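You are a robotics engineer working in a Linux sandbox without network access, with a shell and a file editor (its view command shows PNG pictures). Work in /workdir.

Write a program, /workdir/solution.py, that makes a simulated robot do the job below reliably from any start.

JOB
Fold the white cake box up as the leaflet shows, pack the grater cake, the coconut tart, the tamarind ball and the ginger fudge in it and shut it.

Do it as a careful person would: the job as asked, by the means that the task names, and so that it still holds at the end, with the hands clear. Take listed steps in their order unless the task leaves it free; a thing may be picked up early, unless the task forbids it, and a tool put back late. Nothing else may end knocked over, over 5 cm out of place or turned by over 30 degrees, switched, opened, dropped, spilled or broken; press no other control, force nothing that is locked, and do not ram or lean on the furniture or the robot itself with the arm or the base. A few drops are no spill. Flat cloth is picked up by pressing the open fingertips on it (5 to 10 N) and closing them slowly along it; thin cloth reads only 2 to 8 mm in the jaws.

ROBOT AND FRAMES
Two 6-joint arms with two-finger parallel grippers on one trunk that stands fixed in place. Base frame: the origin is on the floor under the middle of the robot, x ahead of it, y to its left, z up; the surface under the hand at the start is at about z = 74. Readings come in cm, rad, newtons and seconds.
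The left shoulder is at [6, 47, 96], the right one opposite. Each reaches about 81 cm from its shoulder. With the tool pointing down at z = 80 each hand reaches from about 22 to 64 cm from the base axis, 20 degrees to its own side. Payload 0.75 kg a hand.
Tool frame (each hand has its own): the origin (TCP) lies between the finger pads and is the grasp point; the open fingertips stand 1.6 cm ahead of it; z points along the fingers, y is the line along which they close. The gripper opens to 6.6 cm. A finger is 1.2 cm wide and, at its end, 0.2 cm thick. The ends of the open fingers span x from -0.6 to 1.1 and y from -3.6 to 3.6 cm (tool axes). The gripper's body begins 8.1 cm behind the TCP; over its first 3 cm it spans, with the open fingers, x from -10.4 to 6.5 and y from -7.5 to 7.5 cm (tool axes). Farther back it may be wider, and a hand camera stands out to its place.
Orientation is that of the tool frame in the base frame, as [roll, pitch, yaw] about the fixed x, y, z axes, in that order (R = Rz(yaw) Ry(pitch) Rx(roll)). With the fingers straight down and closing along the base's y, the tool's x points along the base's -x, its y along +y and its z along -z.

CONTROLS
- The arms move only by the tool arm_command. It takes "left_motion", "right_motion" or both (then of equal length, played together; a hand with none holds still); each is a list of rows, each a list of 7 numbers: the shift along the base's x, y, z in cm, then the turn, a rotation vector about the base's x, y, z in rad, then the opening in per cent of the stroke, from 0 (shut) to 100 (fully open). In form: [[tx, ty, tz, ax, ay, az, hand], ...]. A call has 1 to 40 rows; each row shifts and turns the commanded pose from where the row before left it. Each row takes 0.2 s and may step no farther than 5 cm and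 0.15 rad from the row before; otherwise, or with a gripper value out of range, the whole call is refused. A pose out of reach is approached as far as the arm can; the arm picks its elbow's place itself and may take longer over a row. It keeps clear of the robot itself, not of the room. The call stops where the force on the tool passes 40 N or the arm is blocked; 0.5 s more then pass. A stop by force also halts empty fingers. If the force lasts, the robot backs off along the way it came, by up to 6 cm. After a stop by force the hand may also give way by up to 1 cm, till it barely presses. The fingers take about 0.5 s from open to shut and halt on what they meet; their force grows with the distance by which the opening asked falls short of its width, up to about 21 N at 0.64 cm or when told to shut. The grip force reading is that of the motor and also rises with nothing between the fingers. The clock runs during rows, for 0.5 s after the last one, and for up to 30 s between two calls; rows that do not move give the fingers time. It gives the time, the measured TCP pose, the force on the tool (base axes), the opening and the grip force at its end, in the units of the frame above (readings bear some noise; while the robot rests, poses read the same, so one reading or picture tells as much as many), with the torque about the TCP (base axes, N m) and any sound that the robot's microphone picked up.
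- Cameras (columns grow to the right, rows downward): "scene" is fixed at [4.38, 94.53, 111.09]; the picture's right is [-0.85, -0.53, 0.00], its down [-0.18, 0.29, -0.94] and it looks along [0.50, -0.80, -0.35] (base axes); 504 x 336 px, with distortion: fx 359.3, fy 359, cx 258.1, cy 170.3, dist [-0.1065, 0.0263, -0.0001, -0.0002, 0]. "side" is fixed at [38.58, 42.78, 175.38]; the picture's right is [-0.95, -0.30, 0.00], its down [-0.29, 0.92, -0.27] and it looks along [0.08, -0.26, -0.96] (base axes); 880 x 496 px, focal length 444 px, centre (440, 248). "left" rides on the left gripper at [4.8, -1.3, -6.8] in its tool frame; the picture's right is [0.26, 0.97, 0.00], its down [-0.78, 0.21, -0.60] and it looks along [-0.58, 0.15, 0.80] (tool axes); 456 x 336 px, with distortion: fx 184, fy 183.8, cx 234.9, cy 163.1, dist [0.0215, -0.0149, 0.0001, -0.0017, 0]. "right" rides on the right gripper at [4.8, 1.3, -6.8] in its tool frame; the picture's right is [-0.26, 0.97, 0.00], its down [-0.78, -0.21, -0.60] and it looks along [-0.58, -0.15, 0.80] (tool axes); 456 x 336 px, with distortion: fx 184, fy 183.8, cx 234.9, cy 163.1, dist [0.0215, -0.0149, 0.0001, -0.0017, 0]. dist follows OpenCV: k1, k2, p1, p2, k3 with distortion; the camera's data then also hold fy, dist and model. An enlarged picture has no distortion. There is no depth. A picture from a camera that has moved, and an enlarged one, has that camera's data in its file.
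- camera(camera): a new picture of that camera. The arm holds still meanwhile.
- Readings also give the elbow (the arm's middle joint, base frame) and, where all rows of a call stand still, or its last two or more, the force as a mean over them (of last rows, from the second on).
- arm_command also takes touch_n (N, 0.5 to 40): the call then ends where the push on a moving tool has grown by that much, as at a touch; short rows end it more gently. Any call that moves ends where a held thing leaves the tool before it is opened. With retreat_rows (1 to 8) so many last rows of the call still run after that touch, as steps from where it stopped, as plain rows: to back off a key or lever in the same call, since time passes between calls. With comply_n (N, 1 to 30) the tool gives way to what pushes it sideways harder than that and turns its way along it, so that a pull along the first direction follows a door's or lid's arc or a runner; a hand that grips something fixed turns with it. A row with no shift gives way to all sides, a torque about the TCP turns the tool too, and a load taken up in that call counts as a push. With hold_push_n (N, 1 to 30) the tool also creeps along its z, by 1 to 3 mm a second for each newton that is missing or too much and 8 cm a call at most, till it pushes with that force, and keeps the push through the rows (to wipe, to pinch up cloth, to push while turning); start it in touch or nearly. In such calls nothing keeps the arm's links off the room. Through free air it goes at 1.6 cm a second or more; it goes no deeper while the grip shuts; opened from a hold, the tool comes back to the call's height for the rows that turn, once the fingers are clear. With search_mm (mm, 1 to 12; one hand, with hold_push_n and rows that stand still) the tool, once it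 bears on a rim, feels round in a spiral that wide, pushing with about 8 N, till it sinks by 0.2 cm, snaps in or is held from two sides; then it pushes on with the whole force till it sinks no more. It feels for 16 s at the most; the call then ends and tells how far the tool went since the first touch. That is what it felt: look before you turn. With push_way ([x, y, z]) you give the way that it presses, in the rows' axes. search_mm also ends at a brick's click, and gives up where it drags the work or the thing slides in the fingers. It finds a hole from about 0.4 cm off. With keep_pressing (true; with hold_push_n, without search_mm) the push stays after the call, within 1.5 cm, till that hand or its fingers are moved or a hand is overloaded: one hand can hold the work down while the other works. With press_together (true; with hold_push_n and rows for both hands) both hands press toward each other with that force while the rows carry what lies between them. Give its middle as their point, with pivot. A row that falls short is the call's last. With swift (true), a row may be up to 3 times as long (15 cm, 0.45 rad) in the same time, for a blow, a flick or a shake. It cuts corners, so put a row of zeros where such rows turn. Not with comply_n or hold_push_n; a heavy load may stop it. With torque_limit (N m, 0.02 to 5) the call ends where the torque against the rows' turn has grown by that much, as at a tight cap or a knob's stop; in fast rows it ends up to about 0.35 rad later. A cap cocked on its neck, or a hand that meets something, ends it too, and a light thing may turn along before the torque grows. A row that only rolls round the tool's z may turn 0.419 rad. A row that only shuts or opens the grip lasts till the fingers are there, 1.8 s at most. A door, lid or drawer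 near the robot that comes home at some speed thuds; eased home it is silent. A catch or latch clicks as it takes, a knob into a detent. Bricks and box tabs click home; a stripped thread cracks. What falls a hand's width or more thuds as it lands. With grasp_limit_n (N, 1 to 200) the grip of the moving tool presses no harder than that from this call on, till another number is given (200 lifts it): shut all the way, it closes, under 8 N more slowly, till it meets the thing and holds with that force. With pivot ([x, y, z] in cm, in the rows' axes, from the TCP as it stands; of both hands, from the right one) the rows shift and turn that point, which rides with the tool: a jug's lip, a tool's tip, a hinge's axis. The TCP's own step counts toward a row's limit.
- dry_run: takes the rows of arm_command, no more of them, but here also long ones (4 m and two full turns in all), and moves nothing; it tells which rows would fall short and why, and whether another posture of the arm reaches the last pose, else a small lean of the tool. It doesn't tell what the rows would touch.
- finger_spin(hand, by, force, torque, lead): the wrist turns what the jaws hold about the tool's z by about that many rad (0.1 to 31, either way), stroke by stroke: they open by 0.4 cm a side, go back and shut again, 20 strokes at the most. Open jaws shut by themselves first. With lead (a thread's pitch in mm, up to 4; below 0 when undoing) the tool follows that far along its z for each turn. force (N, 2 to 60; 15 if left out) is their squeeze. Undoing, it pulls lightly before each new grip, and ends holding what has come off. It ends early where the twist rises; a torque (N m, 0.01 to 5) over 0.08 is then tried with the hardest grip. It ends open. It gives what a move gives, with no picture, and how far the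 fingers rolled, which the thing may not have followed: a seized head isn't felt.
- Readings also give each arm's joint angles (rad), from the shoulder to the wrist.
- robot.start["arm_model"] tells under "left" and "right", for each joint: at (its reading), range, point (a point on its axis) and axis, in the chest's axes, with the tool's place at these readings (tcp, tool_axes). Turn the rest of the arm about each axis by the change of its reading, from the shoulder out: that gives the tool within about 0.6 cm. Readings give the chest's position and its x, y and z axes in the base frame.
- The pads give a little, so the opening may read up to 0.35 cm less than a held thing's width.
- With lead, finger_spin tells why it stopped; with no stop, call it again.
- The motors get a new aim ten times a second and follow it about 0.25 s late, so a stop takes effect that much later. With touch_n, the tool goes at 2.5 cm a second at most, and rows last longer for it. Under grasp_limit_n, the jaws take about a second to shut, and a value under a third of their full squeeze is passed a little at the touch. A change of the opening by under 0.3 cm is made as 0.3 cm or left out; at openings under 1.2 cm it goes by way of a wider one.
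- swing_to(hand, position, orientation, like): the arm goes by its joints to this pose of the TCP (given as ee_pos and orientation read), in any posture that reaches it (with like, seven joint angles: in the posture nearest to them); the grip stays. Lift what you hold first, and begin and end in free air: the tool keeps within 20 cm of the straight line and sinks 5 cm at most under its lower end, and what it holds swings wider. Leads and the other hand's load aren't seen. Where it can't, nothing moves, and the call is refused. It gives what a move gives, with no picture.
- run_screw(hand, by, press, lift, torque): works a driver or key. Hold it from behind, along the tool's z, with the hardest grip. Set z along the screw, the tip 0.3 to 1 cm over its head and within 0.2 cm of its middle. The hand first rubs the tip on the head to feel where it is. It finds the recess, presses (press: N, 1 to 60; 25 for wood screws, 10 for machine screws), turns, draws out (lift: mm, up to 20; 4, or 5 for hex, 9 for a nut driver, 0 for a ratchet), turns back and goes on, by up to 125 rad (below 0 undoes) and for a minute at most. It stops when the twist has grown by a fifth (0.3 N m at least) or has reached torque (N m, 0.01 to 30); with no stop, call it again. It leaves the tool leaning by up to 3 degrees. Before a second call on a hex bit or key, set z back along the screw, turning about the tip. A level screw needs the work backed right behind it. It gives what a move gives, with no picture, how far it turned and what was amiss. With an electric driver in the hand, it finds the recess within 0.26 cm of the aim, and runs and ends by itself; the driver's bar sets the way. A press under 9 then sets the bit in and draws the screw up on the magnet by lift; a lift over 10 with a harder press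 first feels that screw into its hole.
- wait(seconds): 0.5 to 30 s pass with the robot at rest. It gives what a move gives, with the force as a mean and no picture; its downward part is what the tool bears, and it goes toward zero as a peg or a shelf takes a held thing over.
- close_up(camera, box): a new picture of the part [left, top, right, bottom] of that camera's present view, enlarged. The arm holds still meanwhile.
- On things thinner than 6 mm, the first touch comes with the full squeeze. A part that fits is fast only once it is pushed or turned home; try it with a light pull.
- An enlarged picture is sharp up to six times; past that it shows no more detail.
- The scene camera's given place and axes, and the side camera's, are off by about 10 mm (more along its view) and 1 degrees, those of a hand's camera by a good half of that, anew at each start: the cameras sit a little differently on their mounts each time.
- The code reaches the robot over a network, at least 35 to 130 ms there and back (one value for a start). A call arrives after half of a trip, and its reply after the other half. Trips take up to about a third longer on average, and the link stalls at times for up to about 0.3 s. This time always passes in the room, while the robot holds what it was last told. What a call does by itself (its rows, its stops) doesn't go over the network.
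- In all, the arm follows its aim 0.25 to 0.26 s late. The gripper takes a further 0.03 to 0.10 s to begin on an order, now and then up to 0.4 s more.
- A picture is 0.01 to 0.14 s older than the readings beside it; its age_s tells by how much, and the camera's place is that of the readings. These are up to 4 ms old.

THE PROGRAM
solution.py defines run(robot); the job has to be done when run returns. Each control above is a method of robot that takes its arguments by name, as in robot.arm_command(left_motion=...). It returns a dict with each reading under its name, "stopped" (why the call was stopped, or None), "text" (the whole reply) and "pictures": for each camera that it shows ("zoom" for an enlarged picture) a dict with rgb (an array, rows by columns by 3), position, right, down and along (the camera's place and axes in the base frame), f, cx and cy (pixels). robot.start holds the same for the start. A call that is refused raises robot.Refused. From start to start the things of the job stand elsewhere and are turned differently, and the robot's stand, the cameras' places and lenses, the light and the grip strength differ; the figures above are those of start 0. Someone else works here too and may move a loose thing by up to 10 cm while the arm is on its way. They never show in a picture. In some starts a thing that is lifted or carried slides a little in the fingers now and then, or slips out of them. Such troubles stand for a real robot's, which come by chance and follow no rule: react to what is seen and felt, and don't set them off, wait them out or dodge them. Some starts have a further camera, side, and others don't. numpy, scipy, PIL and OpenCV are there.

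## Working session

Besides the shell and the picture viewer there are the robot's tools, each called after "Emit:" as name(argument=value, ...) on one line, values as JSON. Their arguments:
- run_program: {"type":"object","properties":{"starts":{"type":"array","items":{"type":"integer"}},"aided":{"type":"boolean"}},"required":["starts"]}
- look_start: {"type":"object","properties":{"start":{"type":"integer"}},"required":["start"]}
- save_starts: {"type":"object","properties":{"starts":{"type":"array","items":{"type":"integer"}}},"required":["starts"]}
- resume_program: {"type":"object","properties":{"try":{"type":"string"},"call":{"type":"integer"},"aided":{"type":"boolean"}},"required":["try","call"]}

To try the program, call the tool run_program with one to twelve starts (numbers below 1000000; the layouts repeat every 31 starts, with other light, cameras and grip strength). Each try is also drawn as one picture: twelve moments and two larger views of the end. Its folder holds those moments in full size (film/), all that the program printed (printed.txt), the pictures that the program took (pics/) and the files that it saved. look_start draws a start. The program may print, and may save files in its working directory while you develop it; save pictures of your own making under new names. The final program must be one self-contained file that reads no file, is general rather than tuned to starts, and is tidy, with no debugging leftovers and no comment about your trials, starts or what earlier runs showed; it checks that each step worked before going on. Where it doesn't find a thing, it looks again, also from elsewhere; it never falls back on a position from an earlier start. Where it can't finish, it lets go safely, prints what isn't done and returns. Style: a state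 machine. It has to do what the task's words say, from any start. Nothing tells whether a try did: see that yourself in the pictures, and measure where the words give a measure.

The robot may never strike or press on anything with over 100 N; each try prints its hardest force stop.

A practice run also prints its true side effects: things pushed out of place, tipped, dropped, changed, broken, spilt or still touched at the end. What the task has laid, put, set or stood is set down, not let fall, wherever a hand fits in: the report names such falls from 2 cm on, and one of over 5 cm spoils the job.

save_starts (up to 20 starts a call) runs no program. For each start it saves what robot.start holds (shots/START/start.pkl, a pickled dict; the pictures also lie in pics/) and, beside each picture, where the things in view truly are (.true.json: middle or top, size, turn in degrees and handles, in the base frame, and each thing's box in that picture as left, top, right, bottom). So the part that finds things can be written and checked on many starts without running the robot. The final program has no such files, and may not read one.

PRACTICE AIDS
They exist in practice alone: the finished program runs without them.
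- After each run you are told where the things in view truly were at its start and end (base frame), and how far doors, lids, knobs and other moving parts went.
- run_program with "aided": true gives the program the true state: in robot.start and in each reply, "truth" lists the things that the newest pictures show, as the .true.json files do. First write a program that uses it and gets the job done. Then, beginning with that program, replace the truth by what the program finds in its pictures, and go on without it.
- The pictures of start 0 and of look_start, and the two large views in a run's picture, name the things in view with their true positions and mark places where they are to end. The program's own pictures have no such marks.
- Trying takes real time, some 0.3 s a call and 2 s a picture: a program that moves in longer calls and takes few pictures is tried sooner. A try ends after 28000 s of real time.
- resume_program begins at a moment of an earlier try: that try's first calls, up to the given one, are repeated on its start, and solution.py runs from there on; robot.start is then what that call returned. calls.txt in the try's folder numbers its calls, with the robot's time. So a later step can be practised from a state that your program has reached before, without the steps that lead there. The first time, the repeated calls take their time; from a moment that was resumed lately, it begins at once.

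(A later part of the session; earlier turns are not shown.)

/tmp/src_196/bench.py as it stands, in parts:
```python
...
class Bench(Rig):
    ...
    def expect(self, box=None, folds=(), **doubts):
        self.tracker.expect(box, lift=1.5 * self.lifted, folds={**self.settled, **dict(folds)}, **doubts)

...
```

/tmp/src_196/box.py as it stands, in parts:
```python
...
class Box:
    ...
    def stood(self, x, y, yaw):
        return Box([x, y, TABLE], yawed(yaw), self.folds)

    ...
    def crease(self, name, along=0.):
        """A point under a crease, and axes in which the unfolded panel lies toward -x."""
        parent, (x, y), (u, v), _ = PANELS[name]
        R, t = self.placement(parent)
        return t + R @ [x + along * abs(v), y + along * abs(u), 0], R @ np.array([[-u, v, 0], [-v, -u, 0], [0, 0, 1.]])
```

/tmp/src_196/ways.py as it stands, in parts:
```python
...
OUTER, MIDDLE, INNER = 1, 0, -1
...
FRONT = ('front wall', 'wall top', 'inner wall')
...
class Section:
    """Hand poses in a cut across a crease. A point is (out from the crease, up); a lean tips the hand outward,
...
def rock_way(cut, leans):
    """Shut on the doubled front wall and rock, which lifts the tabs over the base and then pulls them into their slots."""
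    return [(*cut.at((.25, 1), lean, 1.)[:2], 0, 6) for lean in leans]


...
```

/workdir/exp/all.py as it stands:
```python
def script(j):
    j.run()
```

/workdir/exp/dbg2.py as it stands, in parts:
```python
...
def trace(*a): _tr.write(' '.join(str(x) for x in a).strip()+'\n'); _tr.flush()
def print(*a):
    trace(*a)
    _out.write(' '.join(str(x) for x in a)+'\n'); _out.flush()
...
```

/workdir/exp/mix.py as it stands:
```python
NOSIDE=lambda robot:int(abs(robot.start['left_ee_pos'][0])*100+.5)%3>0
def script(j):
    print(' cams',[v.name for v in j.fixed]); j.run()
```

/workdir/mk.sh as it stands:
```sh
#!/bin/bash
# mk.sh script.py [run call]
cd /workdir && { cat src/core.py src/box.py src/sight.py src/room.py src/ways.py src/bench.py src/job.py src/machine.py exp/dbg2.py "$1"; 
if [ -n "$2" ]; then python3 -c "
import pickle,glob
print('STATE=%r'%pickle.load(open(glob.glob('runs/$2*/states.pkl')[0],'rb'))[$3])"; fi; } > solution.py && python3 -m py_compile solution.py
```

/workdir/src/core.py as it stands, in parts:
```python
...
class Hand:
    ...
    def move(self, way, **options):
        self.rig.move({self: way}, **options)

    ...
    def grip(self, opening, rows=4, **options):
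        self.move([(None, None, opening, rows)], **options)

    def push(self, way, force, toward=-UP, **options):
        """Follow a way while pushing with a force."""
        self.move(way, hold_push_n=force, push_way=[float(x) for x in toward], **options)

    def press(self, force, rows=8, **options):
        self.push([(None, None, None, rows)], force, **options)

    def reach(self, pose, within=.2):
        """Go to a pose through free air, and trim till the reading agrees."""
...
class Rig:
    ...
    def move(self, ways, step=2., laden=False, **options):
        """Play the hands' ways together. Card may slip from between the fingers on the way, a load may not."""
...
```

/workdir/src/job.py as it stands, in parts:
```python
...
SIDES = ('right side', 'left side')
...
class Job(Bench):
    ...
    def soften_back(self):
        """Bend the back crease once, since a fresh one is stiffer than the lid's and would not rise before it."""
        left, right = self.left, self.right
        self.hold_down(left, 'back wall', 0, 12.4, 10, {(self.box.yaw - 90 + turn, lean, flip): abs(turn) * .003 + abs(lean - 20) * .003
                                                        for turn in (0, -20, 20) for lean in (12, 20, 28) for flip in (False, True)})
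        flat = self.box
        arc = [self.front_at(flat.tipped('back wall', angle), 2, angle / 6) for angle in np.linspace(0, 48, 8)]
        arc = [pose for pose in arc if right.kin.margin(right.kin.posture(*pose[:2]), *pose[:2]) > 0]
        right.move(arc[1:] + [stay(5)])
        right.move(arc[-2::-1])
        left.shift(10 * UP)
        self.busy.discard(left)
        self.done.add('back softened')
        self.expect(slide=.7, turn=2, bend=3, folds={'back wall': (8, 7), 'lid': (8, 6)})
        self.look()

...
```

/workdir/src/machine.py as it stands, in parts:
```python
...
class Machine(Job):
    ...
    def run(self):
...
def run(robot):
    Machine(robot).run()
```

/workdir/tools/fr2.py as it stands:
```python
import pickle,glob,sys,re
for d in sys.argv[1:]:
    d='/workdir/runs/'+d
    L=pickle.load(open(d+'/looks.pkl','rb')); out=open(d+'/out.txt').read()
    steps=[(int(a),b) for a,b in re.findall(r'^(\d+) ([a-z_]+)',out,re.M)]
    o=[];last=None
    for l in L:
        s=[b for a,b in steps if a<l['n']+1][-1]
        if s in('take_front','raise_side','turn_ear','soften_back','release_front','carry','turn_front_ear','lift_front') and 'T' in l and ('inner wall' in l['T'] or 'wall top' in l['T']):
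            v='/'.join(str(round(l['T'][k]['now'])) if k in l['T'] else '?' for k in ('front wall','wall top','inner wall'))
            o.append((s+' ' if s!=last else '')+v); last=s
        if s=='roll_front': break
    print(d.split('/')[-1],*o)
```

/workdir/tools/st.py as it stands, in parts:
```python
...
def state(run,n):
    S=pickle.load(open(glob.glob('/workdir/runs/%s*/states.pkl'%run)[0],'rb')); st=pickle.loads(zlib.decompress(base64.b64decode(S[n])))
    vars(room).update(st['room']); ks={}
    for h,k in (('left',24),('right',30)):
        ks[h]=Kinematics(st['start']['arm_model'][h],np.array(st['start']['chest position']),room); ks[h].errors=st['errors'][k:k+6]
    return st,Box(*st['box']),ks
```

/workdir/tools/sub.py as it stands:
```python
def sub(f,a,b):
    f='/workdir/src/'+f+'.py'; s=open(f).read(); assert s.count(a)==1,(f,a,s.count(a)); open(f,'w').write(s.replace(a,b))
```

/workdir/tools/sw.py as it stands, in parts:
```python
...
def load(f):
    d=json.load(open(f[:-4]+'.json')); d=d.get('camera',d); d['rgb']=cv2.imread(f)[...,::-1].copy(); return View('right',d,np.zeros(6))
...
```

```bash
cd /workdir && sed -n '/^def front_way/,/^def /p' src/ways.py | head -12; cat > tools/fr3.py <<'E'
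import pickle,glob,sys,re
for d in sorted(glob.glob('/workdir/runs/%s_start*'%sys.argv[1])):
    L=pickle.load(open(d+'/looks.pkl','rb')); out=open(d+'/out.txt').read(); tr=open(d+'/trace.txt').read()
    steps=[(int(a),b) for a,b in re.findall(r'^(\d+) ([a-z_]+)',out,re.M)]
    R=[(int(a),float(y),float(z)) for a,y,z in re.findall(r'^(\d+) \S+(?: STOP)? r w\S+ \(\S+ (\S+) (\S+)\) F',tr,re.M)]
    def at(name,first):
        ls=[l for l in L if [b for a,b in steps if a<l['n']][-1]==name and 'inner wall' in l.get('T',{})]
        if not ls: return '-'
        l=ls[0 if first else -1]; T=l['T']; r=[x for x in R if x[0]<=l['n']]
        return '/'.join(str(round(T[k]['now'])) if k in T else '?' for k in ('front wall','wall top','inner wall'))+' z%.1f'%(T['box']['centre'][2]-74 if 'box' in T else -9)+(' tip %.1f %.1f'%r[-1][1:] if r and name!='turn_front_ear' else '')
    print(d.split('/')[-1],at('take_front',0),'|',at('turn_ear',1),'|',at('turn_front_ear',0))
E
python3 tools/fr3.py "19[57]"
```

```text
def front_way(box, sway, flip):
    """Under the raised front edge of the blank, and shut on it."""
    edge = box.at(-4, -18.87, CARD / 2, 'inner wall')
    cut, height = Section(np.r_[edge[:2], TABLE], yawed(box.yaw + 90), sway, flip), edge[2] - TABLE
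    z = max(.7, height - 2.6)
    out = .5 - (height - z) * np.tan(np.radians(40))
    return [cut.at((out + 2.5, z + 4), 40, STROKE), cut.at((out + 2.5, z), 40, STROKE), cut.at((out, z), 40, STROKE),
            cut.at((out - .4, z + 1), 40, 0, rows=8), cut.at((out, z + 10), 40, 0)]


def catch_way(box, down, name, top, along, sway, end_sway, flip):
195_start41 4/16/27 z0.2 tip -15.9 2.5 | 1/13/34 z0.2 tip -15.7 2.3 | 0/4/5 z0.2
195_start52 6/15/20 z0.2 tip -15.9 2.3 | 0/13/31 z0.2 tip -16.1 2.2 | 0/4/13 z0.2
195_start63 6/11/26 z0.4 tip -15.4 2.3 | 1/13/30 z0.2 tip -15.4 1.6 | 0/4/5 z0.2
195_start64 7/16/21 z0.2 tip -15.9 2.1 | 0/14/32 z0.2 tip -15.7 2.1 | 0/5/5 z0.2
195_start69 7/16/25 z0.2 tip -15.8 2.2 | 3/14/32 z0.2 tip -15.7 2.2 | 0/4/5 z0.2
195_start70 10/15/19 z0.2 tip -15.8 2.2 | 3/10/35 z0.2 tip -15.9 2.1 | 0/1/6 z0.2
195_start71 6/16/21 z0.2 tip -16.1 2.2 | 0/15/30 z0.2 tip -16.0 2.4 | 0/5/7 z0.2
195_start74 7/16/24 z0.2 tip -15.7 2.4 | 1/12/36 z0.2 tip -15.6 2.3 | 0/2/7 z0.2
195_start75 8/14/15 z0.2 tip -15.9 2.1 | 0/13/35 z0.2 tip -15.9 2.1 | 0/4/7 z0.2
195_start77 10/12/14 z0.3 tip -15.6 2.5 | 0/13/36 z0.2 tip -15.6 2.1 | 0/4/8 z0.2
195_start78 3/15/29 z0.2 tip -15.8 2.2 | 2/12/35 z0.2 tip -15.8 2.2 | 0/3/5 z0.2
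195_start79 9/12/13 z0.2 tip -16.3 0.6 | 2/12/34 z0.2 tip -15.9 2.0 | 0/4/6 z0.2
197_start104 9/13/14 z0.2 tip -16.1 0.5 | 2/10/38 z0.2 tip -16.0 2.2 | 0/1/8 z0.2
197_start107 7/15/23 z0.2 tip -15.8 2.4 | 2/13/34 z0.2 tip -15.7 2.1 | 0/4/7 z0.2
197_start111 5/14/25 z0.2 tip -16.0 2.3 | 2/9/37 z0.2 tip -16.0 2.3 | 0/1/8 z0.2
197_start112 5/16/27 z0.2 tip -15.9 2.4 | 2/12/35 z0.2 tip -16.1 2.3 | 0/4/6 z0.2
197_start113 8/14/24 z0.2 tip -15.6 2.3 | 3/10/36 z0.2 tip -15.6 2.2 | 0/1/11 z0.2
197_start115 11/16/21 z0.2 tip -15.6 2.7 | 3/14/32 z0.2 tip -15.5 2.2 | 0/6/8 z0.2
197_start116 6/16/26 z0.2 tip -15.8 2.5 | 2/13/34 z0.2 tip -15.5 2.3 | 0/4/5 z0.2
197_start93 6/14/26 z0.2 tip -15.9 2.2 | 2/9/38 z0.2 tip -15.7 2.2 | 0/1/15 z0.2
197_start96 7/16/21 z0.2 tip -15.8 2.3 | 0/14/32 z0.2 tip -15.9 2.2 | 0/4/6 z0.2
197_start97 6/16/26 z0.2 tip -15.9 2.4 | 2/13/35 z0.2 tip -16.1 2.1 | 0/4/13 z0.2
197_start98 9/12/14 z0.3 tip -16.1 0.7 | 1/12/35 z0.2 tip -15.7 1.8 | 0/4/5 z0.2
197_start99 7/15/25 z0.2 tip -15.8 2.4 | 0/9/39 z0.2 tip -15.7 2.1 | 0/1/10 z0.2
```

```bash
cd /workdir && cat > exp/t1.py <<'E'
def script(j):
    left=j.left; j.verbose='l'
    j.tracker.expect(j.box.stood(40.3,22.8,-11)); cut=Section(*j.box.crease('front wall'),0,0)
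    left.opening=0
    j.each=FRONT+SIDES
    P=lambda z,lean,w,n=5: cut.at((.2,z),lean,w,OUTER,n)
    left.move([P(1.5,0,1.6),P(3,5,1.8)])
    left.reach(P(3,5,1.8),.3)
    left.move([P(3.4,35,2.2)])
    left.reach(P(3.4,35,2.2),.3)
    left.grip(0,5)
    left.press(8,8)
    left.press(15,8)
    left.move([P(2.9,4,2.6),P(2.2,0,3),P(1,0,3)])
    left.reach(P(1,0,3), .4)
    left.move(rock_way(cut,(0,11)))
    left.push(rock_way(cut,(0,-14)),6)
E
./mk.sh exp/t1.py 197_start93 330
```

```text
(no output)
```

Emit:
resume_program(try="197_start93", call=351, aided=true)

```text
start 93: the program ran to its end; ended at 580 s after 24 calls; force stops 0; side effects: sweet box is still touched; sweet box front is still touched; sweet box inner is still touched; picture: runs/205_start93/film.png
truly, at the start (base frame, cm): white cake box middle [41.0, 19.7, 74.1], turned 17.0 degrees; grater cake middle [44.9, -8.3, 75.5], turned -69.0 degrees; white cake box inside top [41.0, 19.9, 74.3], turned 17.0 degrees; coconut tart middle [47.3, -15.9, 75.4], turned -73.0 degrees; tamarind ball middle [53.0, -5.8, 75.7], turned -73.0 degrees; ginger fudge middle [55.3, -13.4, 75.4], turned 7.0 degrees; white cake box left side middle [30.9, 16.7, 74.1], turned to 0.0 degrees (shut 90.0, open 0.0); white cake box back wall middle [37.9, 30.4, 74.1], turned to -0.0 degrees (shut 90.0, open 0.0); white cake box front wall middle [44.2, 9.1, 74.1], turned to -0.0 degrees (shut 90.0, open 0.0); white cake box left back ear middle [27.7, 27.3, 74.1], turned to 0.0 degrees (shut 90.0, open 0.0); white cake box left front ear middle [34.1, 5.9, 74.1], turned to -0.0 degrees (shut 90.0, open 0.0); white cake box right side middle [51.2, 22.8, 74.1], turned to 0.0 degrees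 (shut 90.0, open 0.0); white cake box wall top middle [45.0, 6.4, 74.1], turned to -0.0 degrees (shut 90.0, open 0.0); white cake box inner wall middle [45.8, 3.8, 74.1], turned to 0.0 degrees (shut 90.0, open 0.0); white cake box right back ear middle [48.0, 33.4, 74.1], turned to 0.0 degrees (shut 90.0, open 0.0); white cake box right front ear middle [54.4, 12.0, 74.1], turned to -0.0 degrees (shut 90.0, open 0.0)
truly, at the end (base frame, cm): white cake box middle [40.5, 22.2, 74.1], turned -10.0 degrees; grater cake middle [44.9, -8.3, 75.5], turned -69.0 degrees; white cake box inside top [40.6, 22.4, 74.3], turned -10.0 degrees; coconut tart middle [47.3, -15.9, 75.4], turned -73.0 degrees; tamarind ball middle [53.0, -5.8, 75.7], turned -73.0 degrees; ginger fudge middle [55.3, -13.4, 75.4], turned 7.0 degrees; white cake box inner wall middle [39.3, 15.1, 77.3], turned to 118.2 degrees (shut 90.0, open 0.0); white cake box front wall middle [39.0, 13.7, 76.6], turned to 90.6 degrees (shut 90.0, open 0.0); white cake box wall top middle [39.1, 14.0, 79.3], turned to 38.4 degrees (shut 90.0, open 0.0); white cake box left front ear middle [33.9, 15.0, 76.7], turned to 91.3 degrees (shut 90.0, open 0.0); white cake box right side middle [48.6, 20.8, 76.6], turned to 88.4 degrees (shut 90.0, open 0.0); white cake box left side middle [32.5, 23.7, 76.6], turned to 88.5 degrees (shut 90.0, open 0.0); white cake box right back ear middle [47.4, 29.6, 76.7], turned to 86.2 degrees (shut 90.0, open 0.0); white cake box left back ear middle [36.6, 31.6, 76.7], turned to 84.9 degrees (shut 90.0, open 0.0); white cake box back wall middle [42.5, 33.2, 74.5], turned to 7.7 degrees (shut 90.0, open 0.0); cooling tray middle [50.1, -10.8, 74.6], turned -73.0 degrees
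truly, parts that move: white cake box left side turns from 90 (shut) to 0 (open) degrees: 0 at the start, 0 to 88.6 on the way, 88.5 at the end; white cake box back wall turns from 90 (shut) to 0 (open) degrees: -0 at the start, -0 to 10.5 on the way, 7.7 at the end; white cake box front wall turns from 90 (shut) to 0 (open) degrees: -0 at the start, -0 to 90.6 on the way, 90.6 at the end; white cake box left back ear turns from 90 (shut) to 0 (open) degrees: 0 at the start, 0 to 85.1 on the way, 84.9 at the end; white cake box left front ear turns from 90 (shut) to 0 (open) degrees: -0 at the start, -0 to 91.3 on the way, 91.3 at the end; white cake box right side turns from 90 (shut) to 0 (open) degrees: 0 at the start, 0 to 88.4 on the way, 88.4 at the end; white cake box wall top turns from 90 (shut) to 0 (open) degrees: -0 at the start, -0 to 61.7 on the way, 38.4 at the end; white cake box inner wall turns from 90 (shut) to 0 (open) degrees: 0 at the start, 0 to 123.9 on the way, 118.2 at the end
```

```bash
cd /workdir && cat runs/$(ls runs | tail -1)/out.txt | tr -s ' ' | tr '\n' '|' | sed 's/| >/ >/g' | tr '|' '\n' | cut -c1-130 | tail -22
```

```text
 331 10r l w1.80 (-0.6 -7.9 1.5) (-0.7 -6.1 1.6) F -4 3 -4 > fwall=90 top=50 inner=119 Rside=88 Lside=88 [39.8 24.3]
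 333 2r l w1.83 (-0.2 -8.7 2.5) (-0.2 -6.9 2.7) F -1 2 -7 > fwall=90 top=50 inner=119 Rside=88 Lside=88 [40.2 23.3]
 335 2r l w1.83 (0.1 -9.0 3.1) (0.1 -7.2 3.2) F 11 -8 -4 > fwall=90 top=50 inner=120 Rside=88 Lside=88 [40.3 22.9]
 337 5r l w2.29 (-0.1 -8.9 3.3) (-0.1 -7.0 4.6) F -11 11 3 > fwall=90 top=47 inner=118 Rside=88 Lside=88 [40.3 23. ]
 339 2r l w2.29 (-0.0 -8.9 3.4) (0.0 -7.0 4.7) F -12 12 3 > fwall=90 top=47 inner=118 Rside=88 Lside=88 [40.2 23. ]
 341 5r l w0.86 (0.0 -8.3 3.8) (0.0 -7.6 4.2) F -10 11 2 > fwall=90 top=60 inner=119 Rside=88 Lside=88 [40.1 22.6]
 343 8rP l w0.86 (-0.1 -8.2 1.2) (-0.1 -7.5 1.7) F -8 8 3 > fwall=90 top=61 inner=119 Rside=88 Lside=88 [40. 22.7]
 345 8rP l w0.84 (0.2 -8.4 0.5) (0.2 -7.7 1.0) F -10 8 16 > fwall=90 top=62 inner=118 Rside=88 Lside=89 [40.2 22.4]
 347 15r l w2.86 (-0.4 -8.6 0.3) (-0.4 -5.8 0.3) F 2 -1 7 > fwall=88 top=44 inner=108 Rside=88 Lside=88 [40. 23.6]
 349 2r l w2.95 (0.1 -8.9 0.7) (0.1 -5.9 0.8) F -2 3 -6 > fwall=88 top=44 inner=106 Rside=88 Lside=88 [40.4 23.2]
 351 12r l w2.24 (-0.0 -9.4 0.8) (-0.0 -7.2 1.3) F -10 9 2 > fwall=90 top=35 inner=124 Rside=88 Lside=88 [40.2 22.5]
 353 12rP l w2.86 (0.4 -10.3 1.0) (0.4 -7.5 0.3) F 6 -7 10 > fwall=91 top=38 inner=118 Rside=88 Lside=88 [40.5 22.2]
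END 354
```

```bash
cd /workdir && cat > exp/t1.py <<'E'
def script(j):
    j.grasp=j.grasp+[0,0,.9]; j.until='seat_front'
    roll=j.step
    def step(state,*a):
        if j.tries['roll_front']>0 and state.__name__=='roll_front': raise SystemError('second roll')
        return roll(state,*a)
    j.step=step
    j.run()
E
./mk.sh exp/t1.py 197_start93 104
```

```text
(no output)
```

Emit:
resume_program(try="197_start93", call=104, aided=true)

```text
start 93: the program ran to its end; ended at 515 s after 228 calls; force stops 0; side effects: none; picture: runs/206_start93/film.png
truly, at the start (base frame, cm): white cake box middle [41.0, 19.7, 74.1], turned 17.0 degrees; grater cake middle [44.9, -8.3, 75.5], turned -69.0 degrees; white cake box inside top [41.0, 19.9, 74.3], turned 17.0 degrees; coconut tart middle [47.3, -15.9, 75.4], turned -73.0 degrees; tamarind ball middle [53.0, -5.8, 75.7], turned -73.0 degrees; ginger fudge middle [55.3, -13.4, 75.4], turned 7.0 degrees; white cake box left side middle [30.9, 16.7, 74.1], turned to 0.0 degrees (shut 90.0, open 0.0); white cake box back wall middle [37.9, 30.4, 74.1], turned to -0.0 degrees (shut 90.0, open 0.0); white cake box front wall middle [44.2, 9.1, 74.1], turned to -0.0 degrees (shut 90.0, open 0.0); white cake box left back ear middle [27.7, 27.3, 74.1], turned to 0.0 degrees (shut 90.0, open 0.0); white cake box left front ear middle [34.1, 5.9, 74.1], turned to -0.0 degrees (shut 90.0, open 0.0); white cake box right side middle [51.2, 22.8, 74.1], turned to 0.0 degrees (shut 90.0, open 0.0); white cake box wall top middle [45.0, 6.4, 74.1], turned to -0.0 degrees (shut 90.0, open 0.0); white cake box inner wall middle [45.8, 3.8, 74.1], turned to 0.0 degrees (shut 90.0, open 0.0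); white cake box right back ear middle [48.0, 33.4, 74.1], turned to 0.0 degrees (shut 90.0, open 0.0); white cake box right front ear middle [54.4, 12.0, 74.1], turned to -0.0 degrees (shut 90.0, open 0.0)
truly, at the end (base frame, cm): white cake box middle [40.1, 23.8, 74.1], turned -9.0 degrees; grater cake middle [45.0, -8.2, 75.5], turned -69.0 degrees; white cake box inside top [40.1, 24.0, 74.3], turned -9.0 degrees; coconut tart middle [47.3, -15.9, 75.4], turned -73.0 degrees; tamarind ball middle [53.0, -5.8, 75.7], turned -73.0 degrees; ginger fudge middle [55.3, -13.4, 75.4], turned 7.0 degrees; white cake box wall top middle [38.7, 15.6, 79.1], turned to 81.0 degrees (shut 90.0, open 0.0); white cake box inner wall middle [38.8, 15.9, 76.7], turned to 98.1 degrees (shut 90.0, open 0.0); white cake box front wall middle [38.7, 15.2, 76.6], turned to 89.5 degrees (shut 90.0, open 0.0); white cake box right front ear middle [43.9, 14.7, 76.6], turned to 89.6 degrees (shut 90.0, open 0.0); white cake box left front ear middle [33.6, 16.4, 76.6], turned to 89.6 degrees (shut 90.0, open 0.0); white cake box right side middle [48.1, 22.5, 76.6], turned to 89.8 degrees (shut 90.0, open 0.0); white cake box left side middle [32.0, 25.1, 76.6], turned to 90.0 degrees (shut 90.0, open 0.0); white cake box right back ear middle [46.8, 31.3, 76.6], turned to 86.8 degrees (shut 90.0, open 0.0); white cake box left back ear middle [36.1, 33.1, 76.6], turned to 85.7 degrees (shut 90.0, open 0.0); white cake box back wall middle [41.9, 34.7, 74.7], turned to 12.1 degrees (shut 90.0, open 0.0)
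truly, parts that move: white cake box left side turns from 90 (shut) to 0 (open) degrees: 0 at the start, 0 to 156.5 on the way, 90 at the end; white cake box back wall turns from 90 (shut) to 0 (open) degrees: -0 at the start, -2.8 to 51.9 on the way, 12.1 at the end; white cake box front wall turns from 90 (shut) to 0 (open) degrees: -0 at the start, -2.4 to 90.6 on the way, 89.5 at the end; white cake box left back ear turns from 90 (shut) to 0 (open) degrees: 0 at the start, -58.3 to 157.2 on the way, 85.7 at the end; white cake box left front ear turns from 90 (shut) to 0 (open) degrees: -0 at the start, -57.9 to 157 on the way, 89.6 at the end; white cake box right side turns from 90 (shut) to 0 (open) degrees: 0 at the start, 0 to 147.9 on the way, 89.8 at the end; white cake box wall top turns from 90 (shut) to 0 (open) degrees: -0 at the start, -6.5 to 97.3 on the way, 81 at the end; white cake box inner wall turns from 90 (shut) to 0 (open) degrees: 0 at the start, 0 to 107.5 on the way, 98.1 at the end
```

```bash
cd /workdir && r=$(ls runs | tail -1); python3 tools/fr2.py $r; grep -v "^      [lr] " runs/$r/out.txt | grep "side\|^[a-z]\|click" | cut -c1-140; sed -n '/roll_front/,$p' runs/$r/out.txt | head -8 | cut -c1-140
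```

```text
206_start93 raise_side 7/7/18 7/7/18 4/10/35 5/4/22 4/4/22 5/10/34 turn_ear 5/10/34 4/10/35 4/10/35 3/10/35 soften_back 3/10/35 7/10/29 carry 1/1/? 1/1/? turn_front_ear 1/1/14 0/1/14 0/2/14 0/1/14 0/1/14 0/1/13 lift_front 0/1/13 46/1/?
104 raise_side right side t149
   131 0.93 2.3s (42.3 21.5 12) d[-0.4 -0.4 -0. ] -0 inner=31/35 lid=12/? Rside=88/88 Rfear=-12/-12 Rbear=-12/-12
131 raise_side left side t194
   136 0.94 0.3s (42.9 22.9 10) d[-0.4 -0.4  0. ] -0 inner=21/22 lid=19/? Rside=77/76
   158 0.94 2.0s (43.9 21.4 6) d[-0.5 -0.4 -0. ] -1 inner=32/34 lid=12/? Lside=93/92 Lfear=-27/-28 Lbear=-28/-28
   252 0.87 1.6s (39.2 21.2 -10) d[-0.4 -0.3 -0.1] -1 top=9/2 inner=-0/14 Rside=87/88 Rfear=88/88
  ! 328 heard: click, click
308 roll_front t467
   313 0.81 0.7s (39.3 21.2 -10) d[-0.4 -0.3  0. ] 0 top=14/1 inner=-5/14
      l [0, 0] m0.27
   321 0.88 1.1s (40.0 23.0 -9) d[-0.4 -0.3  0.1] -0 fwall=84/86 top=64/48 inner=24/37
  ! 328 heard: click, click
   332 0.93 0.3s (39.7 23.5 -10) d[-0.4 -0.3  0. ] -1 top=77/81 inner=100/98
332 seat_front t514
EXC 332  run
```

```bash
cd /workdir && for r in 197_start93 197_start97 195_start52 197_start113 197_start99 197_start96 197_start98 195_start41 197_start116; do echo $r $(sed -n '/soften_back/,/carry/p' runs/$r/trace.txt | grep -m1 "^l \[") $(sed -n '/soften_back/,/carry/p' runs/$r/trace.txt | grep " r w" | head -4 | cut -d' ' -f2,4-7); done
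```

```text
197_start93 l [-83, 20, 0] m0.45 17r w0.20 (-3.1 -7.6 18.6) 12r w0.22 (-4.1 -15.4 2.7) 6r w4.03 (-4.5 -20.0 4.5) 12r w6.60 (-12.4 -41.5 21.4)
197_start97 l [-83, 20, 0] m0.44 18r w0.18 (-2.9 -7.8 18.9) 13r w0.20 (-4.4 -15.6 2.3) 6r w4.00 (-4.7 -20.4 4.4) 11r w6.60 (-11.5 -44.4 21.2)
195_start52 l [-87, 20, 0] m0.54 17r w0.26 (-3.3 -7.9 18.5) 12r w0.33 (-4.5 -15.6 2.2) 6r w4.03 (-4.1 -20.3 4.2) 12r w6.59 (-8.6 -43.1 21.4)
197_start113 l [-85, 20, 0] m0.50 19r w0.21 (-3.3 -6.0 19.5) 14r w0.23 (-4.5 -15.3 2.5) 6r w4.03 (-4.1 -19.9 4.3) 12r w6.60 (-10.5 -42.1 21.3)
197_start99 l [-81, 20, 0] m0.44 19r w0.20 (-3.3 -5.5 20.1) 14r w0.20 (-4.6 -15.4 2.3) 6r w4.03 (-5.2 -20.1 4.0) 12r w6.60 (-13.6 -42.6 21.3)
197_start96 l [-87, 20, 0] m0.53 19r w0.22 (-3.7 -5.8 19.8) 14r w0.30 (-4.3 -15.4 2.1) 6r w4.03 (-4.0 -20.2 3.8) 12r w6.59 (-9.6 -42.4 21.2)
197_start98 l [-85, 20, 0] m0.50 19r w0.20 (-3.3 -5.3 20.1) 15r w0.22 (-4.2 -15.3 2.9) 6r w4.03 (-4.1 -20.2 4.5) 12r w6.61 (-10.7 -41.6 21.3)
195_start41 l [-78, 20, 0] m0.41 19r w0.18 (-3.2 -5.1 20.8) 15r w0.20 (-4.5 -15.5 2.8) 6r w4.05 (-5.5 -20.1 4.5) 12r w6.59 (-15.4 -41.4 21.3)
197_start116 l [-84, 20, 0] m0.45 19r w0.17 (-3.3 -4.9 20.7) 15r w0.21 (-4.6 -15.4 2.9) 6r w4.03 (-4.1 -20.3 4.5) 12r w6.59 (-8.4 -41.5 21.2)
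```

```bash
cd /workdir && cat > /tmp/e.py <<'E'
exec(open('/workdir/tools/sub.py').read())
sub('job',"angle), 2, angle / 6)","angle), 2, angle / 3.5)")
E
python3 /tmp/e.py; cat > exp/t1.py <<'E'
def script(j):
    j.until='seat_front'
    roll=j.step
    def step(state,*a):
        if j.tries['roll_front']>0 and state.__name__=='roll_front': raise SystemError('second roll')
        return roll(state,*a)
    j.step=step
    j.run()
E
grep soften_back runs/197_start93/out.txt; ./mk.sh exp/t1.py 197_start93 $(grep -m1 soften_back runs/197_start93/out.txt | cut -d' ' -f1)
```

```text
191 soften_back t299
```

Emit:
resume_program(try="197_start93", call=191, aided=true)

```text
start 93: the program ran to its end; ended at 514 s after 139 calls; force stops 0; side effects: none; picture: runs/207_start93/film.png
truly, at the start (base frame, cm): white cake box middle [41.0, 19.7, 74.1], turned 17.0 degrees; grater cake middle [44.9, -8.3, 75.5], turned -69.0 degrees; white cake box inside top [41.0, 19.9, 74.3], turned 17.0 degrees; coconut tart middle [47.3, -15.9, 75.4], turned -73.0 degrees; tamarind ball middle [53.0, -5.8, 75.7], turned -73.0 degrees; ginger fudge middle [55.3, -13.4, 75.4], turned 7.0 degrees; white cake box left side middle [30.9, 16.7, 74.1], turned to 0.0 degrees (shut 90.0, open 0.0); white cake box back wall middle [37.9, 30.4, 74.1], turned to -0.0 degrees (shut 90.0, open 0.0); white cake box front wall middle [44.2, 9.1, 74.1], turned to -0.0 degrees (shut 90.0, open 0.0); white cake box left back ear middle [27.7, 27.3, 74.1], turned to 0.0 degrees (shut 90.0, open 0.0); white cake box left front ear middle [34.1, 5.9, 74.1], turned to -0.0 degrees (shut 90.0, open 0.0); white cake box right side middle [51.2, 22.8, 74.1], turned to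 0.0 degrees (shut 90.0, open 0.0); white cake box wall top middle [45.0, 6.4, 74.1], turned to -0.0 degrees (shut 90.0, open 0.0); white cake box inner wall middle [45.8, 3.8, 74.1], turned to 0.0 degrees (shut 90.0, open 0.0); white cake box right back ear middle [48.0, 33.4, 74.1], turned to 0.0 degrees (shut 90.0, open 0.0); white cake box right front ear middle [54.4, 12.0, 74.1], turned to -0.0 degrees (shut 90.0, open 0.0)
truly, at the end (base frame, cm): white cake box middle [39.8, 24.1, 74.1], turned -10.0 degrees; grater cake middle [45.0, -8.2, 75.5], turned -69.0 degrees; white cake box inside top [39.8, 24.3, 74.3], turned -10.0 degrees; coconut tart middle [47.3, -15.9, 75.4], turned -73.0 degrees; tamarind ball middle [53.0, -5.8, 75.7], turned -73.0 degrees; ginger fudge middle [55.3, -13.4, 75.4], turned 7.0 degrees; white cake box wall top middle [38.4, 15.9, 79.1], turned to 81.0 degrees (shut 90.0, open 0.0); white cake box inner wall middle [38.4, 16.3, 76.7], turned to 98.0 degrees (shut 90.0, open 0.0); white cake box front wall middle [38.3, 15.6, 76.6], turned to 89.5 degrees (shut 90.0, open 0.0); white cake box right front ear middle [43.5, 15.0, 76.6], turned to 89.6 degrees (shut 90.0, open 0.0); white cake box left front ear middle [33.2, 16.8, 76.6], turned to 89.6 degrees (shut 90.0, open 0.0); white cake box right side middle [47.8, 22.7, 76.6], turned to 89.9 degrees (shut 90.0, open 0.0); white cake box left side middle [31.8, 25.6, 76.6], turned to 89.9 degrees (shut 90.0, open 0.0); white cake box right back ear middle [46.6, 31.6, 76.6], turned to 86.2 degrees (shut 90.0, open 0.0); white cake box left back ear middle [36.0, 33.5, 76.6], turned to 84.9 degrees (shut 90.0, open 0.0); white cake box back wall middle [41.7, 35.1, 74.6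], turned to 10.3 degrees (shut 90.0, open 0.0)
truly, parts that move: white cake box left side turns from 90 (shut) to 0 (open) degrees: 0 at the start, 0 to 148.7 on the way, 89.9 at the end; white cake box back wall turns from 90 (shut) to 0 (open) degrees: -0 at the start, -2.1 to 57.3 on the way, 10.3 at the end; white cake box front wall turns from 90 (shut) to 0 (open) degrees: -0 at the start, -3.3 to 90.9 on the way, 89.5 at the end; white cake box left back ear turns from 90 (shut) to 0 (open) degrees: 0 at the start, -29.6 to 156.9 on the way, 84.9 at the end; white cake box left front ear turns from 90 (shut) to 0 (open) degrees: -0 at the start, -29.1 to 158.7 on the way, 89.6 at the end; white cake box right side turns from 90 (shut) to 0 (open) degrees: 0 at the start, 0 to 148.2 on the way, 89.9 at the end; white cake box wall top turns from 90 (shut) to 0 (open) degrees: -0 at the start, -6.3 to 97.4 on the way, 81 at the end; white cake box inner wall turns from 90 (shut) to 0 (open) degrees: 0 at the start, -12.7 to 108.4 on the way, 98 at the end
```

```bash
cd /workdir && r=$(ls runs | tail -1); python3 tools/fr2.py $r; sed -n '/soften_back/,/carry/p' runs/$r/trace.txt | grep " r w" | head -2; grep -v "^      [lr] " runs/$r/out.txt | grep "side\|^[a-z]\|!" | cut -c1-140; sed -n '/roll_front/,$p' runs/$r/out.txt | head -8 | cut -c1-140
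```

```text
207_start93 soften_back 3/9/37 8/12/26 carry 1/1/? 1/1/? turn_front_ear 1/1/6 0/1/6 0/2/6 0/1/6 0/1/6 0/1/6 lift_front 0/1/6 46/1/?
200 19r r w0.20 (-3.1 -5.1 20.4) F -12 -14 3
201 15r r w0.22 (-4.2 -15.4 2.8) F -9 -7 4
   196 0.91 0.3s (43.9 21.9 7) d[-0.4 -0.3 -0. ] -1 top=14/9 inner=30/37 lid=11/11 Lside=89/? Lfear=-13/-13 Lbear=87/86 Rside=77/? Rfear=-12
   251 0.87 1.3s (39.2 21.1 -10) d[-0.4 -0.4 -0.1] -0 inner=-5/6 flap=4/? Rside=83/84 Rfear=87/86
  ! 326 heard: click, click
   330 0.93 0.2s (39.4 23.8 -10) d[-0.4 -0.3  0. ] -0 fwall=89/90 top=79/81 inner=102/98 bwall=11/10 Rside=89/90
306 roll_front t467
   311 0.83 0.7s (39.1 21.2 -11) d[-0.4 -0.3  0. ] -1 top=10/1 inner=-7/7
      l [0, 0] m0.28
   319 0.87 1.3s (39.7 23.3 -10) d[-0.4 -0.3  0. ] -0 fwall=85/85 top=63/58 inner=23/26
  ! 326 heard: click, click
   330 0.93 0.2s (39.4 23.8 -10) d[-0.4 -0.3  0. ] -0 fwall=89/90 top=79/81 inner=102/98 bwall=11/10 Rside=89/90
330 seat_front t513
EXC 330  run
```

```bash
cd /workdir && ./mk.sh exp/all.py 197_start99 462
```

```text
(no output)
```

Emit:
resume_program(try="197_start99", call=462, aided=true)

```text
start 99: the program ran to its end; ended at 962 s after 122 calls; force stops 0; side effects: none; picture: runs/208_start99/film.png
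truly, at the start (base frame, cm): white cake box middle [40.2, 28.1, 74.1], turned 16.0 degrees; grater cake middle [50.7, -15.4, 75.5], turned 70.0 degrees; white cake box inside top [40.1, 28.2, 74.3], turned 16.0 degrees; coconut tart middle [54.0, -8.0, 75.4], turned 66.0 degrees; tamarind ball middle [43.1, -11.9, 75.7], turned 66.0 degrees; ginger fudge middle [46.3, -4.6, 75.4], turned 146.0 degrees; cooling tray middle [48.5, -10.0, 74.6], turned 66.0 degrees; white cake box left front ear middle [33.1, 14.3, 74.1], turned to -0.0 degrees (shut 90.0, open 0.0); white cake box front wall middle [43.3, 17.4, 74.1], turned to -0.0 degrees (shut 90.0, open 0.0); white cake box wall top middle [44.0, 14.7, 74.1], turned to -0.0 degrees (shut 90.0, open 0.0); white cake box inner wall middle [44.8, 12.1, 74.1], turned to -0.0 degrees (shut 90.0, open 0.0); white cake box left side middle [30.0, 25.1, 74.1], turned to -0.0 degrees (shut 90.0, open 0.0); white cake box right front ear middle [53.5, 20.2, 74.1], turned to -0.0 degrees (shut 90.0, open 0.0); white cake box left back ear middle [26.9, 35.8, 74.1], turned to 0.0 degrees (shut 90.0, open 0.0); white cake box right side middle [50.4, 31.0, 74.1], turned to -0.0 degrees (shut 90.0, open 0.0); white cake box back wall middle [37.1, 38.8, 74.1], turned to -0.0 degrees (shut 90.0, open 0.0)
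truly, at the end (base frame, cm): white cake box middle [36.2, 12.7, 74.1], turned -13.0 degrees; grater cake middle [39.7, 14.2, 75.4], turned 76.0 degrees; coconut tart middle [32.6, 10.6, 75.3], turned 93.0 degrees; tamarind ball middle [38.5, 8.9, 75.6], turned 91.0 degrees; ginger fudge middle [33.8, 16.2, 75.3], turned 167.0 degrees; white cake box left back ear middle [32.8, 22.1, 76.6], turned to 89.4 degrees (shut 90.0, open 0.0); cooling tray middle [47.4, -10.9, 74.6], turned 67.0 degrees; white cake box back wall middle [38.2, 21.2, 76.6], turned to 87.6 degrees (shut 90.0, open 0.0); white cake box right back ear middle [43.4, 19.5, 76.6], turned to 89.5 degrees (shut 90.0, open 0.0); white cake box wall top middle [34.2, 4.6, 79.1], turned to 88.3 degrees (shut 90.0, open 0.0); white cake box right front ear middle [39.3, 3.3, 76.6], turned to 89.6 degrees (shut 90.0, open 0.0); white cake box lid middle [36.3, 13.4, 78.7], turned to 94.7 degrees (shut 90.0, open 0.0); white cake box front wall middle [34.2, 4.2, 76.6], turned to 89.4 degrees (shut 90.0, open 0.0); white cake box left lid wing middle [29.2, 14.8, 76.8], turned to 101.9 degrees (shut 90.0, open 0.0); white cake box inner wall middle [34.3, 4.9, 76.7], turned to 90.8 degrees (shut 90.0, open 0.0); white cake box left side middle [28.2, 14.6, 76.6], turned to 89.6 degrees (shut 90.0, open 0.0)
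truly, parts that move: white cake box left front ear turns from 90 (shut) to 0 (open) degrees: -0 at the start, -66.9 to 157.8 on the way, 89.6 at the end; white cake box front wall turns from 90 (shut) to 0 (open) degrees: -0 at the start, -2.3 to 90.8 on the way, 89.4 at the end; white cake box wall top turns from 90 (shut) to 0 (open) degrees: -0 at the start, -6.7 to 97.5 on the way, 88.3 at the end; white cake box inner wall turns from 90 (shut) to 0 (open) degrees: -0 at the start, -4.7 to 109 on the way, 90.8 at the end; white cake box left side turns from 90 (shut) to 0 (open) degrees: -0 at the start, -0 to 159.5 on the way, 89.6 at the end; white cake box right front ear turns from 90 (shut) to 0 (open) degrees: -0 at the start, -18 to 159.4 on the way, 89.6 at the end; white cake box left back ear turns from 90 (shut) to 0 (open) degrees: 0 at the start, -67.2 to 156.5 on the way, 89.4 at the end; white cake box right side turns from 90 (shut) to 0 (open) degrees: -0 at the start, -0 to 144.3 on the way, 89.6 at the end
```

```bash
cd /workdir && python3 tools/rep.py 1; ./mk.sh exp/mix.py
```

```text
208_start99 p p p 515:chk c 532:shut=92/94 tray [The box is folded, packed and shut.]
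```

Emit:
run_program(starts=[148,149,150,151,152,153,154,129,125,135,144,138], aided=true)

```text
start 148: the program ran to its end; ended at 976 s after 608 calls; force stops 0; side effects: none; picture: runs/209_start148/film.png
truly, at the start (base frame, cm): white cake box middle [40.3, 26.7, 74.1], turned -22.0 degrees; grater cake middle [46.6, -5.3, 75.5], turned -45.0 degrees; white cake box inside top [40.4, 26.9, 74.3], turned -22.0 degrees; coconut tart middle [51.8, -11.3, 75.4], turned -49.0 degrees; tamarind ball middle [52.9, 0.2, 75.7], turned -49.0 degrees; ginger fudge middle [58.2, -5.8, 75.4], turned 31.0 degrees; white cake box left side middle [30.5, 30.7, 74.1], turned to 0.0 degrees (shut 90.0, open 0.0); white cake box back wall middle [44.5, 37.0, 74.1], turned to -0.0 degrees (shut 90.0, open 0.0); white cake box right side middle [50.2, 22.7, 74.1], turned to 0.0 degrees (shut 90.0, open 0.0); white cake box front wall middle [36.1, 16.4, 74.1], turned to -0.0 degrees (shut 90.0, open 0.0); cooling tray middle [52.4, -5.6, 74.6], turned -49.0 degrees; white cake box left back ear middle [34.7, 41.0, 74.1], turned to 0.0 degrees (shut 90.0, open 0.0); white cake box inner wall middle [34.0, 11.3, 74.1], turned to 0.0 degrees (shut 90.0, open 0.0); white cake box right back ear middle [54.3, 33.0, 74.1], turned to 0.0 degrees (shut 90.0, open 0.0); white cake box wall top middle [35.1, 13.8, 74.1], turned to -0.0 degrees (shut 90.0, open 0.0); white cake box left front ear middle [26.3, 20.3, 74.1], turned to -0.0 degrees (shut 90.0, open 0.0)
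truly, at the end (base frame, cm): white cake box middle [35.9, 12.1, 74.1], turned -11.0 degrees; grater cake middle [39.1, 13.2, 75.4], turned -11.0 degrees; white cake box inside top [36.0, 12.2, 74.3], turned -11.0 degrees; coconut tart middle [32.1, 9.5, 75.3], turned -21.0 degrees; tamarind ball middle [38.4, 8.2, 75.6], turned -22.0 degrees; ginger fudge middle [33.5, 16.0, 75.3], turned 79.0 degrees; white cake box left back ear middle [32.2, 21.3, 76.6], turned to 89.6 degrees (shut 90.0, open 0.0); white cake box back wall middle [37.6, 20.7, 76.6], turned to 87.6 degrees (shut 90.0, open 0.0); white cake box wall top middle [34.3, 3.9, 79.1], turned to 85.0 degrees (shut 90.0, open 0.0); white cake box right back ear middle [42.8, 19.2, 76.6], turned to 89.4 degrees (shut 90.0, open 0.0); white cake box right front ear middle [39.5, 2.9, 76.6], turned to 89.6 degrees (shut 90.0, open 0.0); white cake box front wall middle [34.3, 3.5, 76.6], turned to 89.4 degrees (shut 90.0, open 0.0); white cake box inner wall middle [34.4, 4.2, 76.7], turned to 94.1 degrees (shut 90.0, open 0.0); cooling tray middle [52.1, -5.7, 74.6], turned -49.0 degrees; white cake box lid flap middle [34.5, 4.7, 76.4], turned to 85.0 degrees (shut 90.0, open 0.0); white cake box lid middle [36.1, 12.7, 78.7], turned to 94.7 degrees (shut 90.0, open 0.0)
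truly, parts that move: white cake box left side turns from 90 (shut) to 0 (open) degrees: 0 at the start, 0 to 149.4 on the way, 89.6 at the end; white cake box back wall turns from 90 (shut) to 0 (open) degrees: -0 at the start, -2.7 to 90.5 on the way, 87.6 at the end; white cake box right side turns from 90 (shut) to 0 (open) degrees: 0 at the start, 0 to 147.6 on the way, 89.9 at the end; white cake box front wall turns from 90 (shut) to 0 (open) degrees: -0 at the start, -5 to 91 on the way, 89.4 at the end; white cake box left back ear turns from 90 (shut) to 0 (open) degrees: 0 at the start, -33 to 156.9 on the way, 89.6 at the end; white cake box inner wall turns from 90 (shut) to 0 (open) degrees: 0 at the start, -11.5 to 109 on the way, 94.1 at the end; white cake box right back ear turns from 90 (shut) to 0 (open) degrees: 0 at the start, -27.5 to 158.9 on the way, 89.4 at the end; white cake box wall top turns from 90 (shut) to 0 (open) degrees: -0 at the start, -5.2 to 97.9 on the way, 85 at the end

start 149: the program ran to its end; ended at 980 s after 596 calls; force stops 0; side effects: none; picture: runs/209_start149/film.png
truly, at the start (base frame, cm): white cake box middle [36.8, 28.4, 74.1], turned -19.0 degrees; grater cake middle [39.7, -7.8, 75.5], turned -45.0 degrees; white cake box inside top [36.9, 28.6, 74.3], turned -19.0 degrees; coconut tart middle [45.0, -13.9, 75.4], turned -49.0 degrees; tamarind ball middle [46.1, -2.3, 75.7], turned -49.0 degrees; ginger fudge middle [51.3, -8.3, 75.4], turned 31.0 degrees; white cake box front wall middle [33.1, 18.0, 74.1], turned to -0.0 degrees (shut 90.0, open 0.0); white cake box right side middle [46.8, 24.9, 74.1], turned to 0.0 degrees (shut 90.0, open 0.0); white cake box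 wall top middle [32.2, 15.3, 74.1], turned to -0.0 degrees (shut 90.0, open 0.0); cooling tray middle [45.5, -8.1, 74.6], turned -49.0 degrees; white cake box right front ear middle [43.1, 14.3, 74.1], turned to -0.0 degrees (shut 90.0, open 0.0); white cake box left side middle [26.8, 32.0, 74.1], turned to 0.0 degrees (shut 90.0, open 0.0); white cake box inner wall middle [31.3, 12.7, 74.1], turned to 0.0 degrees (shut 90.0, open 0.0); white cake box left front ear middle [23.1, 21.4, 74.1], turned to -0.0 degrees (shut 90.0, open 0.0); white cake box back wall middle [40.5, 38.9, 74.1], turned to -0.0 degrees (shut 90.0, open 0.0); white cake box right back ear middle [50.5, 35.4, 74.1], turned to 0.0 degrees (shut 90.0, open 0.0)
truly, at the end (base frame, cm): white cake box middle [36.0, 13.7, 74.1], turned -13.0 degrees; grater cake middle [39.5, 15.2, 75.4], turned -104.0 degrees; white cake box inside top [36.0, 13.9, 74.3], turned -13.0 degrees; coconut tart middle [32.3, 10.8, 75.3], turned -22.0 degrees; ginger fudge middle [33.6, 16.8, 75.3], turned 76.0 degrees; white cake box left back ear middle [32.6, 23.1, 76.6], turned to 89.6 degrees (shut 90.0, open 0.0); white cake box back wall middle [37.9, 22.3, 76.6], turned to 87.6 degrees (shut 90.0, open 0.0); cooling tray middle [45.7, -7.1, 74.6], turned -49.0 degrees; white cake box right back ear middle [43.1, 20.6, 76.6], turned to 89.4 degrees (shut 90.0, open 0.0); white cake box lid middle [36.1, 14.4, 78.7], turned to 94.7 degrees (shut 90.0, open 0.0); white cake box wall top middle [34.1, 5.6, 79.1], turned to 84.8 degrees (shut 90.0, open 0.0); white cake box left lid wing middle [29.0, 15.8, 76.8], turned to 102.2 degrees (shut 90.0, open 0.0); white cake box right front ear middle [39.2, 4.4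, 76.6], turned to 89.6 degrees (shut 90.0, open 0.0); white cake box left side middle [28.0, 15.5, 76.6], turned to 89.6 degrees (shut 90.0, open 0.0); white cake box front wall middle [34.0, 5.3, 76.6], turned to 89.4 degrees (shut 90.0, open 0.0); white cake box inner wall middle [34.2, 6.0, 76.7], turned to 94.3 degrees (shut 90.0, open 0.0)
truly, parts that move: white cake box front wall turns from 90 (shut) to 0 (open) degrees: -0 at the start, -4.5 to 91.3 on the way, 89.4 at the end; white cake box right side turns from 90 (shut) to 0 (open) degrees: 0 at the start, 0 to 148.2 on the way, 89.7 at the end; white cake box wall top turns from 90 (shut) to 0 (open) degrees: -0 at the start, -7.4 to 97.5 on the way, 84.8 at the end; white cake box right front ear turns from 90 (shut) to 0 (open) degrees: -0 at the start, -27.8 to 153.2 on the way, 89.6 at the end; white cake box left side turns from 90 (shut) to 0 (open) degrees: 0 at the start, 0 to 148.2 on the way, 89.6 at the end; white cake box inner wall turns from 90 (shut) to 0 (open) degrees: 0 at the start, -12.8 to 109.8 on the way, 94.3 at the end; white cake box left front ear turns from 90 (shut) to 0 (open) degrees: -0 at the start, -27.8 to 156.8 on the way, 89.6 at the end; white cake box back wall turns from 90 (shut) to 0 (open) degrees: -0 at the start, -2.7 to 90.5 on the way, 87.6 at the end

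start 150: the program ran to its end; ended at 991 s after 564 calls; force stops 0; side effects: none; picture: runs/209_start150/film.png
truly, at the start (base frame, cm): white cake box middle [37.9, 23.9, 74.1], turned -13.0 degrees; grater cake middle [54.6, -6.3, 75.5], turned -166.0 degrees; white cake box inside top [38.0, 24.0, 74.3], turned -13.0 degrees; coconut tart middle [46.8, -7.8, 75.4], turned -170.0 degrees; tamarind ball middle [56.2, -14.6, 75.7], turned -170.0 degrees; ginger fudge middle [48.3, -16.0, 75.4], turned -90.0 degrees; white cake box front wall middle [35.4, 13.0, 74.1], turned to -0.0 degrees (shut 90.0, open 0.0); white cake box wall top middle [34.7, 10.3, 74.1], turned to -0.0 degrees (shut 90.0, open 0.0); white cake box inner wall middle [34.1, 7.7, 74.1], turned to 0.0 degrees (shut 90.0, open 0.0); white cake box left front ear middle [25.0, 15.4, 74.1], turned to -0.0 degrees (shut 90.0, open 0.0); white cake box right front ear middle [45.7, 10.5, 74.1], turned to -0.0 degrees (shut 90.0, open 0.0); white cake box left side middle [27.6, 26.3, 74.1], turned to 0.0 degrees (shut 90.0, open 0.0); new valve middle [35.0, -72.0, 75.0], turned -90.0 degrees; white cake box right side middle [48.3, 21.4, 74.1], turned to 0.0 degrees (shut 90.0, open 0.0); cracked valve middle [27.0, -63.0, 75.0], turned -90.0 degrees; pump piston middle [50.0, -80.0, 81.9], turned -90.0 degrees
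truly, at the end (base frame, cm): white cake box middle [35.8, 12.5, 74.1], turned -12.0 degrees; grater cake middle [39.3, 13.3, 75.4], turned -104.0 degrees; white cake box inside top [35.8, 12.7, 74.3], turned -12.0 degrees; coconut tart middle [32.2, 10.1, 75.3], turned -143.0 degrees; tamarind ball middle [38.3, 8.0, 75.6], turned -143.0 degrees; ginger fudge middle [33.4, 15.4, 75.3], turned -103.0 degrees; white cake box left back ear middle [32.3, 21.8, 76.6], turned to 89.4 degrees (shut 90.0, open 0.0); white cake box back wall middle [37.6, 21.1, 76.6], turned to 87.6 degrees (shut 90.0, open 0.0); cooling tray middle [51.5, -11.2, 74.6], turned -170.0 degrees; white cake box wall top middle [34.0, 4.4, 79.1], turned to 82.8 degrees (shut 90.0, open 0.0); white cake box right back ear middle [42.8, 19.6, 76.6], turned to 89.4 degrees (shut 90.0, open 0.0); white cake box right front ear middle [39.1, 3.3, 76.6], turned to 89.6 degrees (shut 90.0, open 0.0); white cake box front wall middle [34.0, 4.1, 76.6], turned to 89.5 degrees (shut 90.0, open 0.0); white cake box inner wall middle [34.1, 4.8, 76.7], turned to 96.3 degrees (shut 90.0, open 0.0); white cake box lid middle [35.9, 13.2, 78.7], turned to 94.7 degrees (shut 90.0, open 0.0); white cake box lid flap middle [34.2, 5.2, 76.4], turned to 85.0 degrees (shut 90.0, open 0.0)
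truly, parts that move: white cake box front wall turns from 90 (shut) to 0 (open) degrees: -0 at the start, -7 to 90.9 on the way, 89.5 at the end; white cake box wall top turns from 90 (shut) to 0 (open) degrees: -0 at the start, -4.9 to 97.3 on the way, 82.8 at the end; white cake box inner wall turns from 90 (shut) to 0 (open) degrees: 0 at the start, -11.7 to 109 on the way, 96.3 at the end; white cake box left front ear turns from 90 (shut) to 0 (open) degrees: -0 at the start, -58.9 to 157 on the way, 89.6 at the end; white cake box right front ear turns from 90 (shut) to 0 (open) degrees: -0 at the start, -28.3 to 158.4 on the way, 89.6 at the end; white cake box left side turns from 90 (shut) to 0 (open) degrees: 0 at the start, 0 to 156.8 on the way, 89.7 at the end; white cake box right side turns from 90 (shut) to 0 (open) degrees: 0 at the start, 0 to 148.4 on the way, 89.7 at the end; white cake box back wall turns from 90 (shut) to 0 (open) degrees: -0 at the start, -2.7 to 90.6 on the way, 87.6 at the end

start 151: the program ran to its end; ended at 904 s after 552 calls; force stops 0; side effects: sweet tray was pushed out of place; picture: runs/209_start151/film.png
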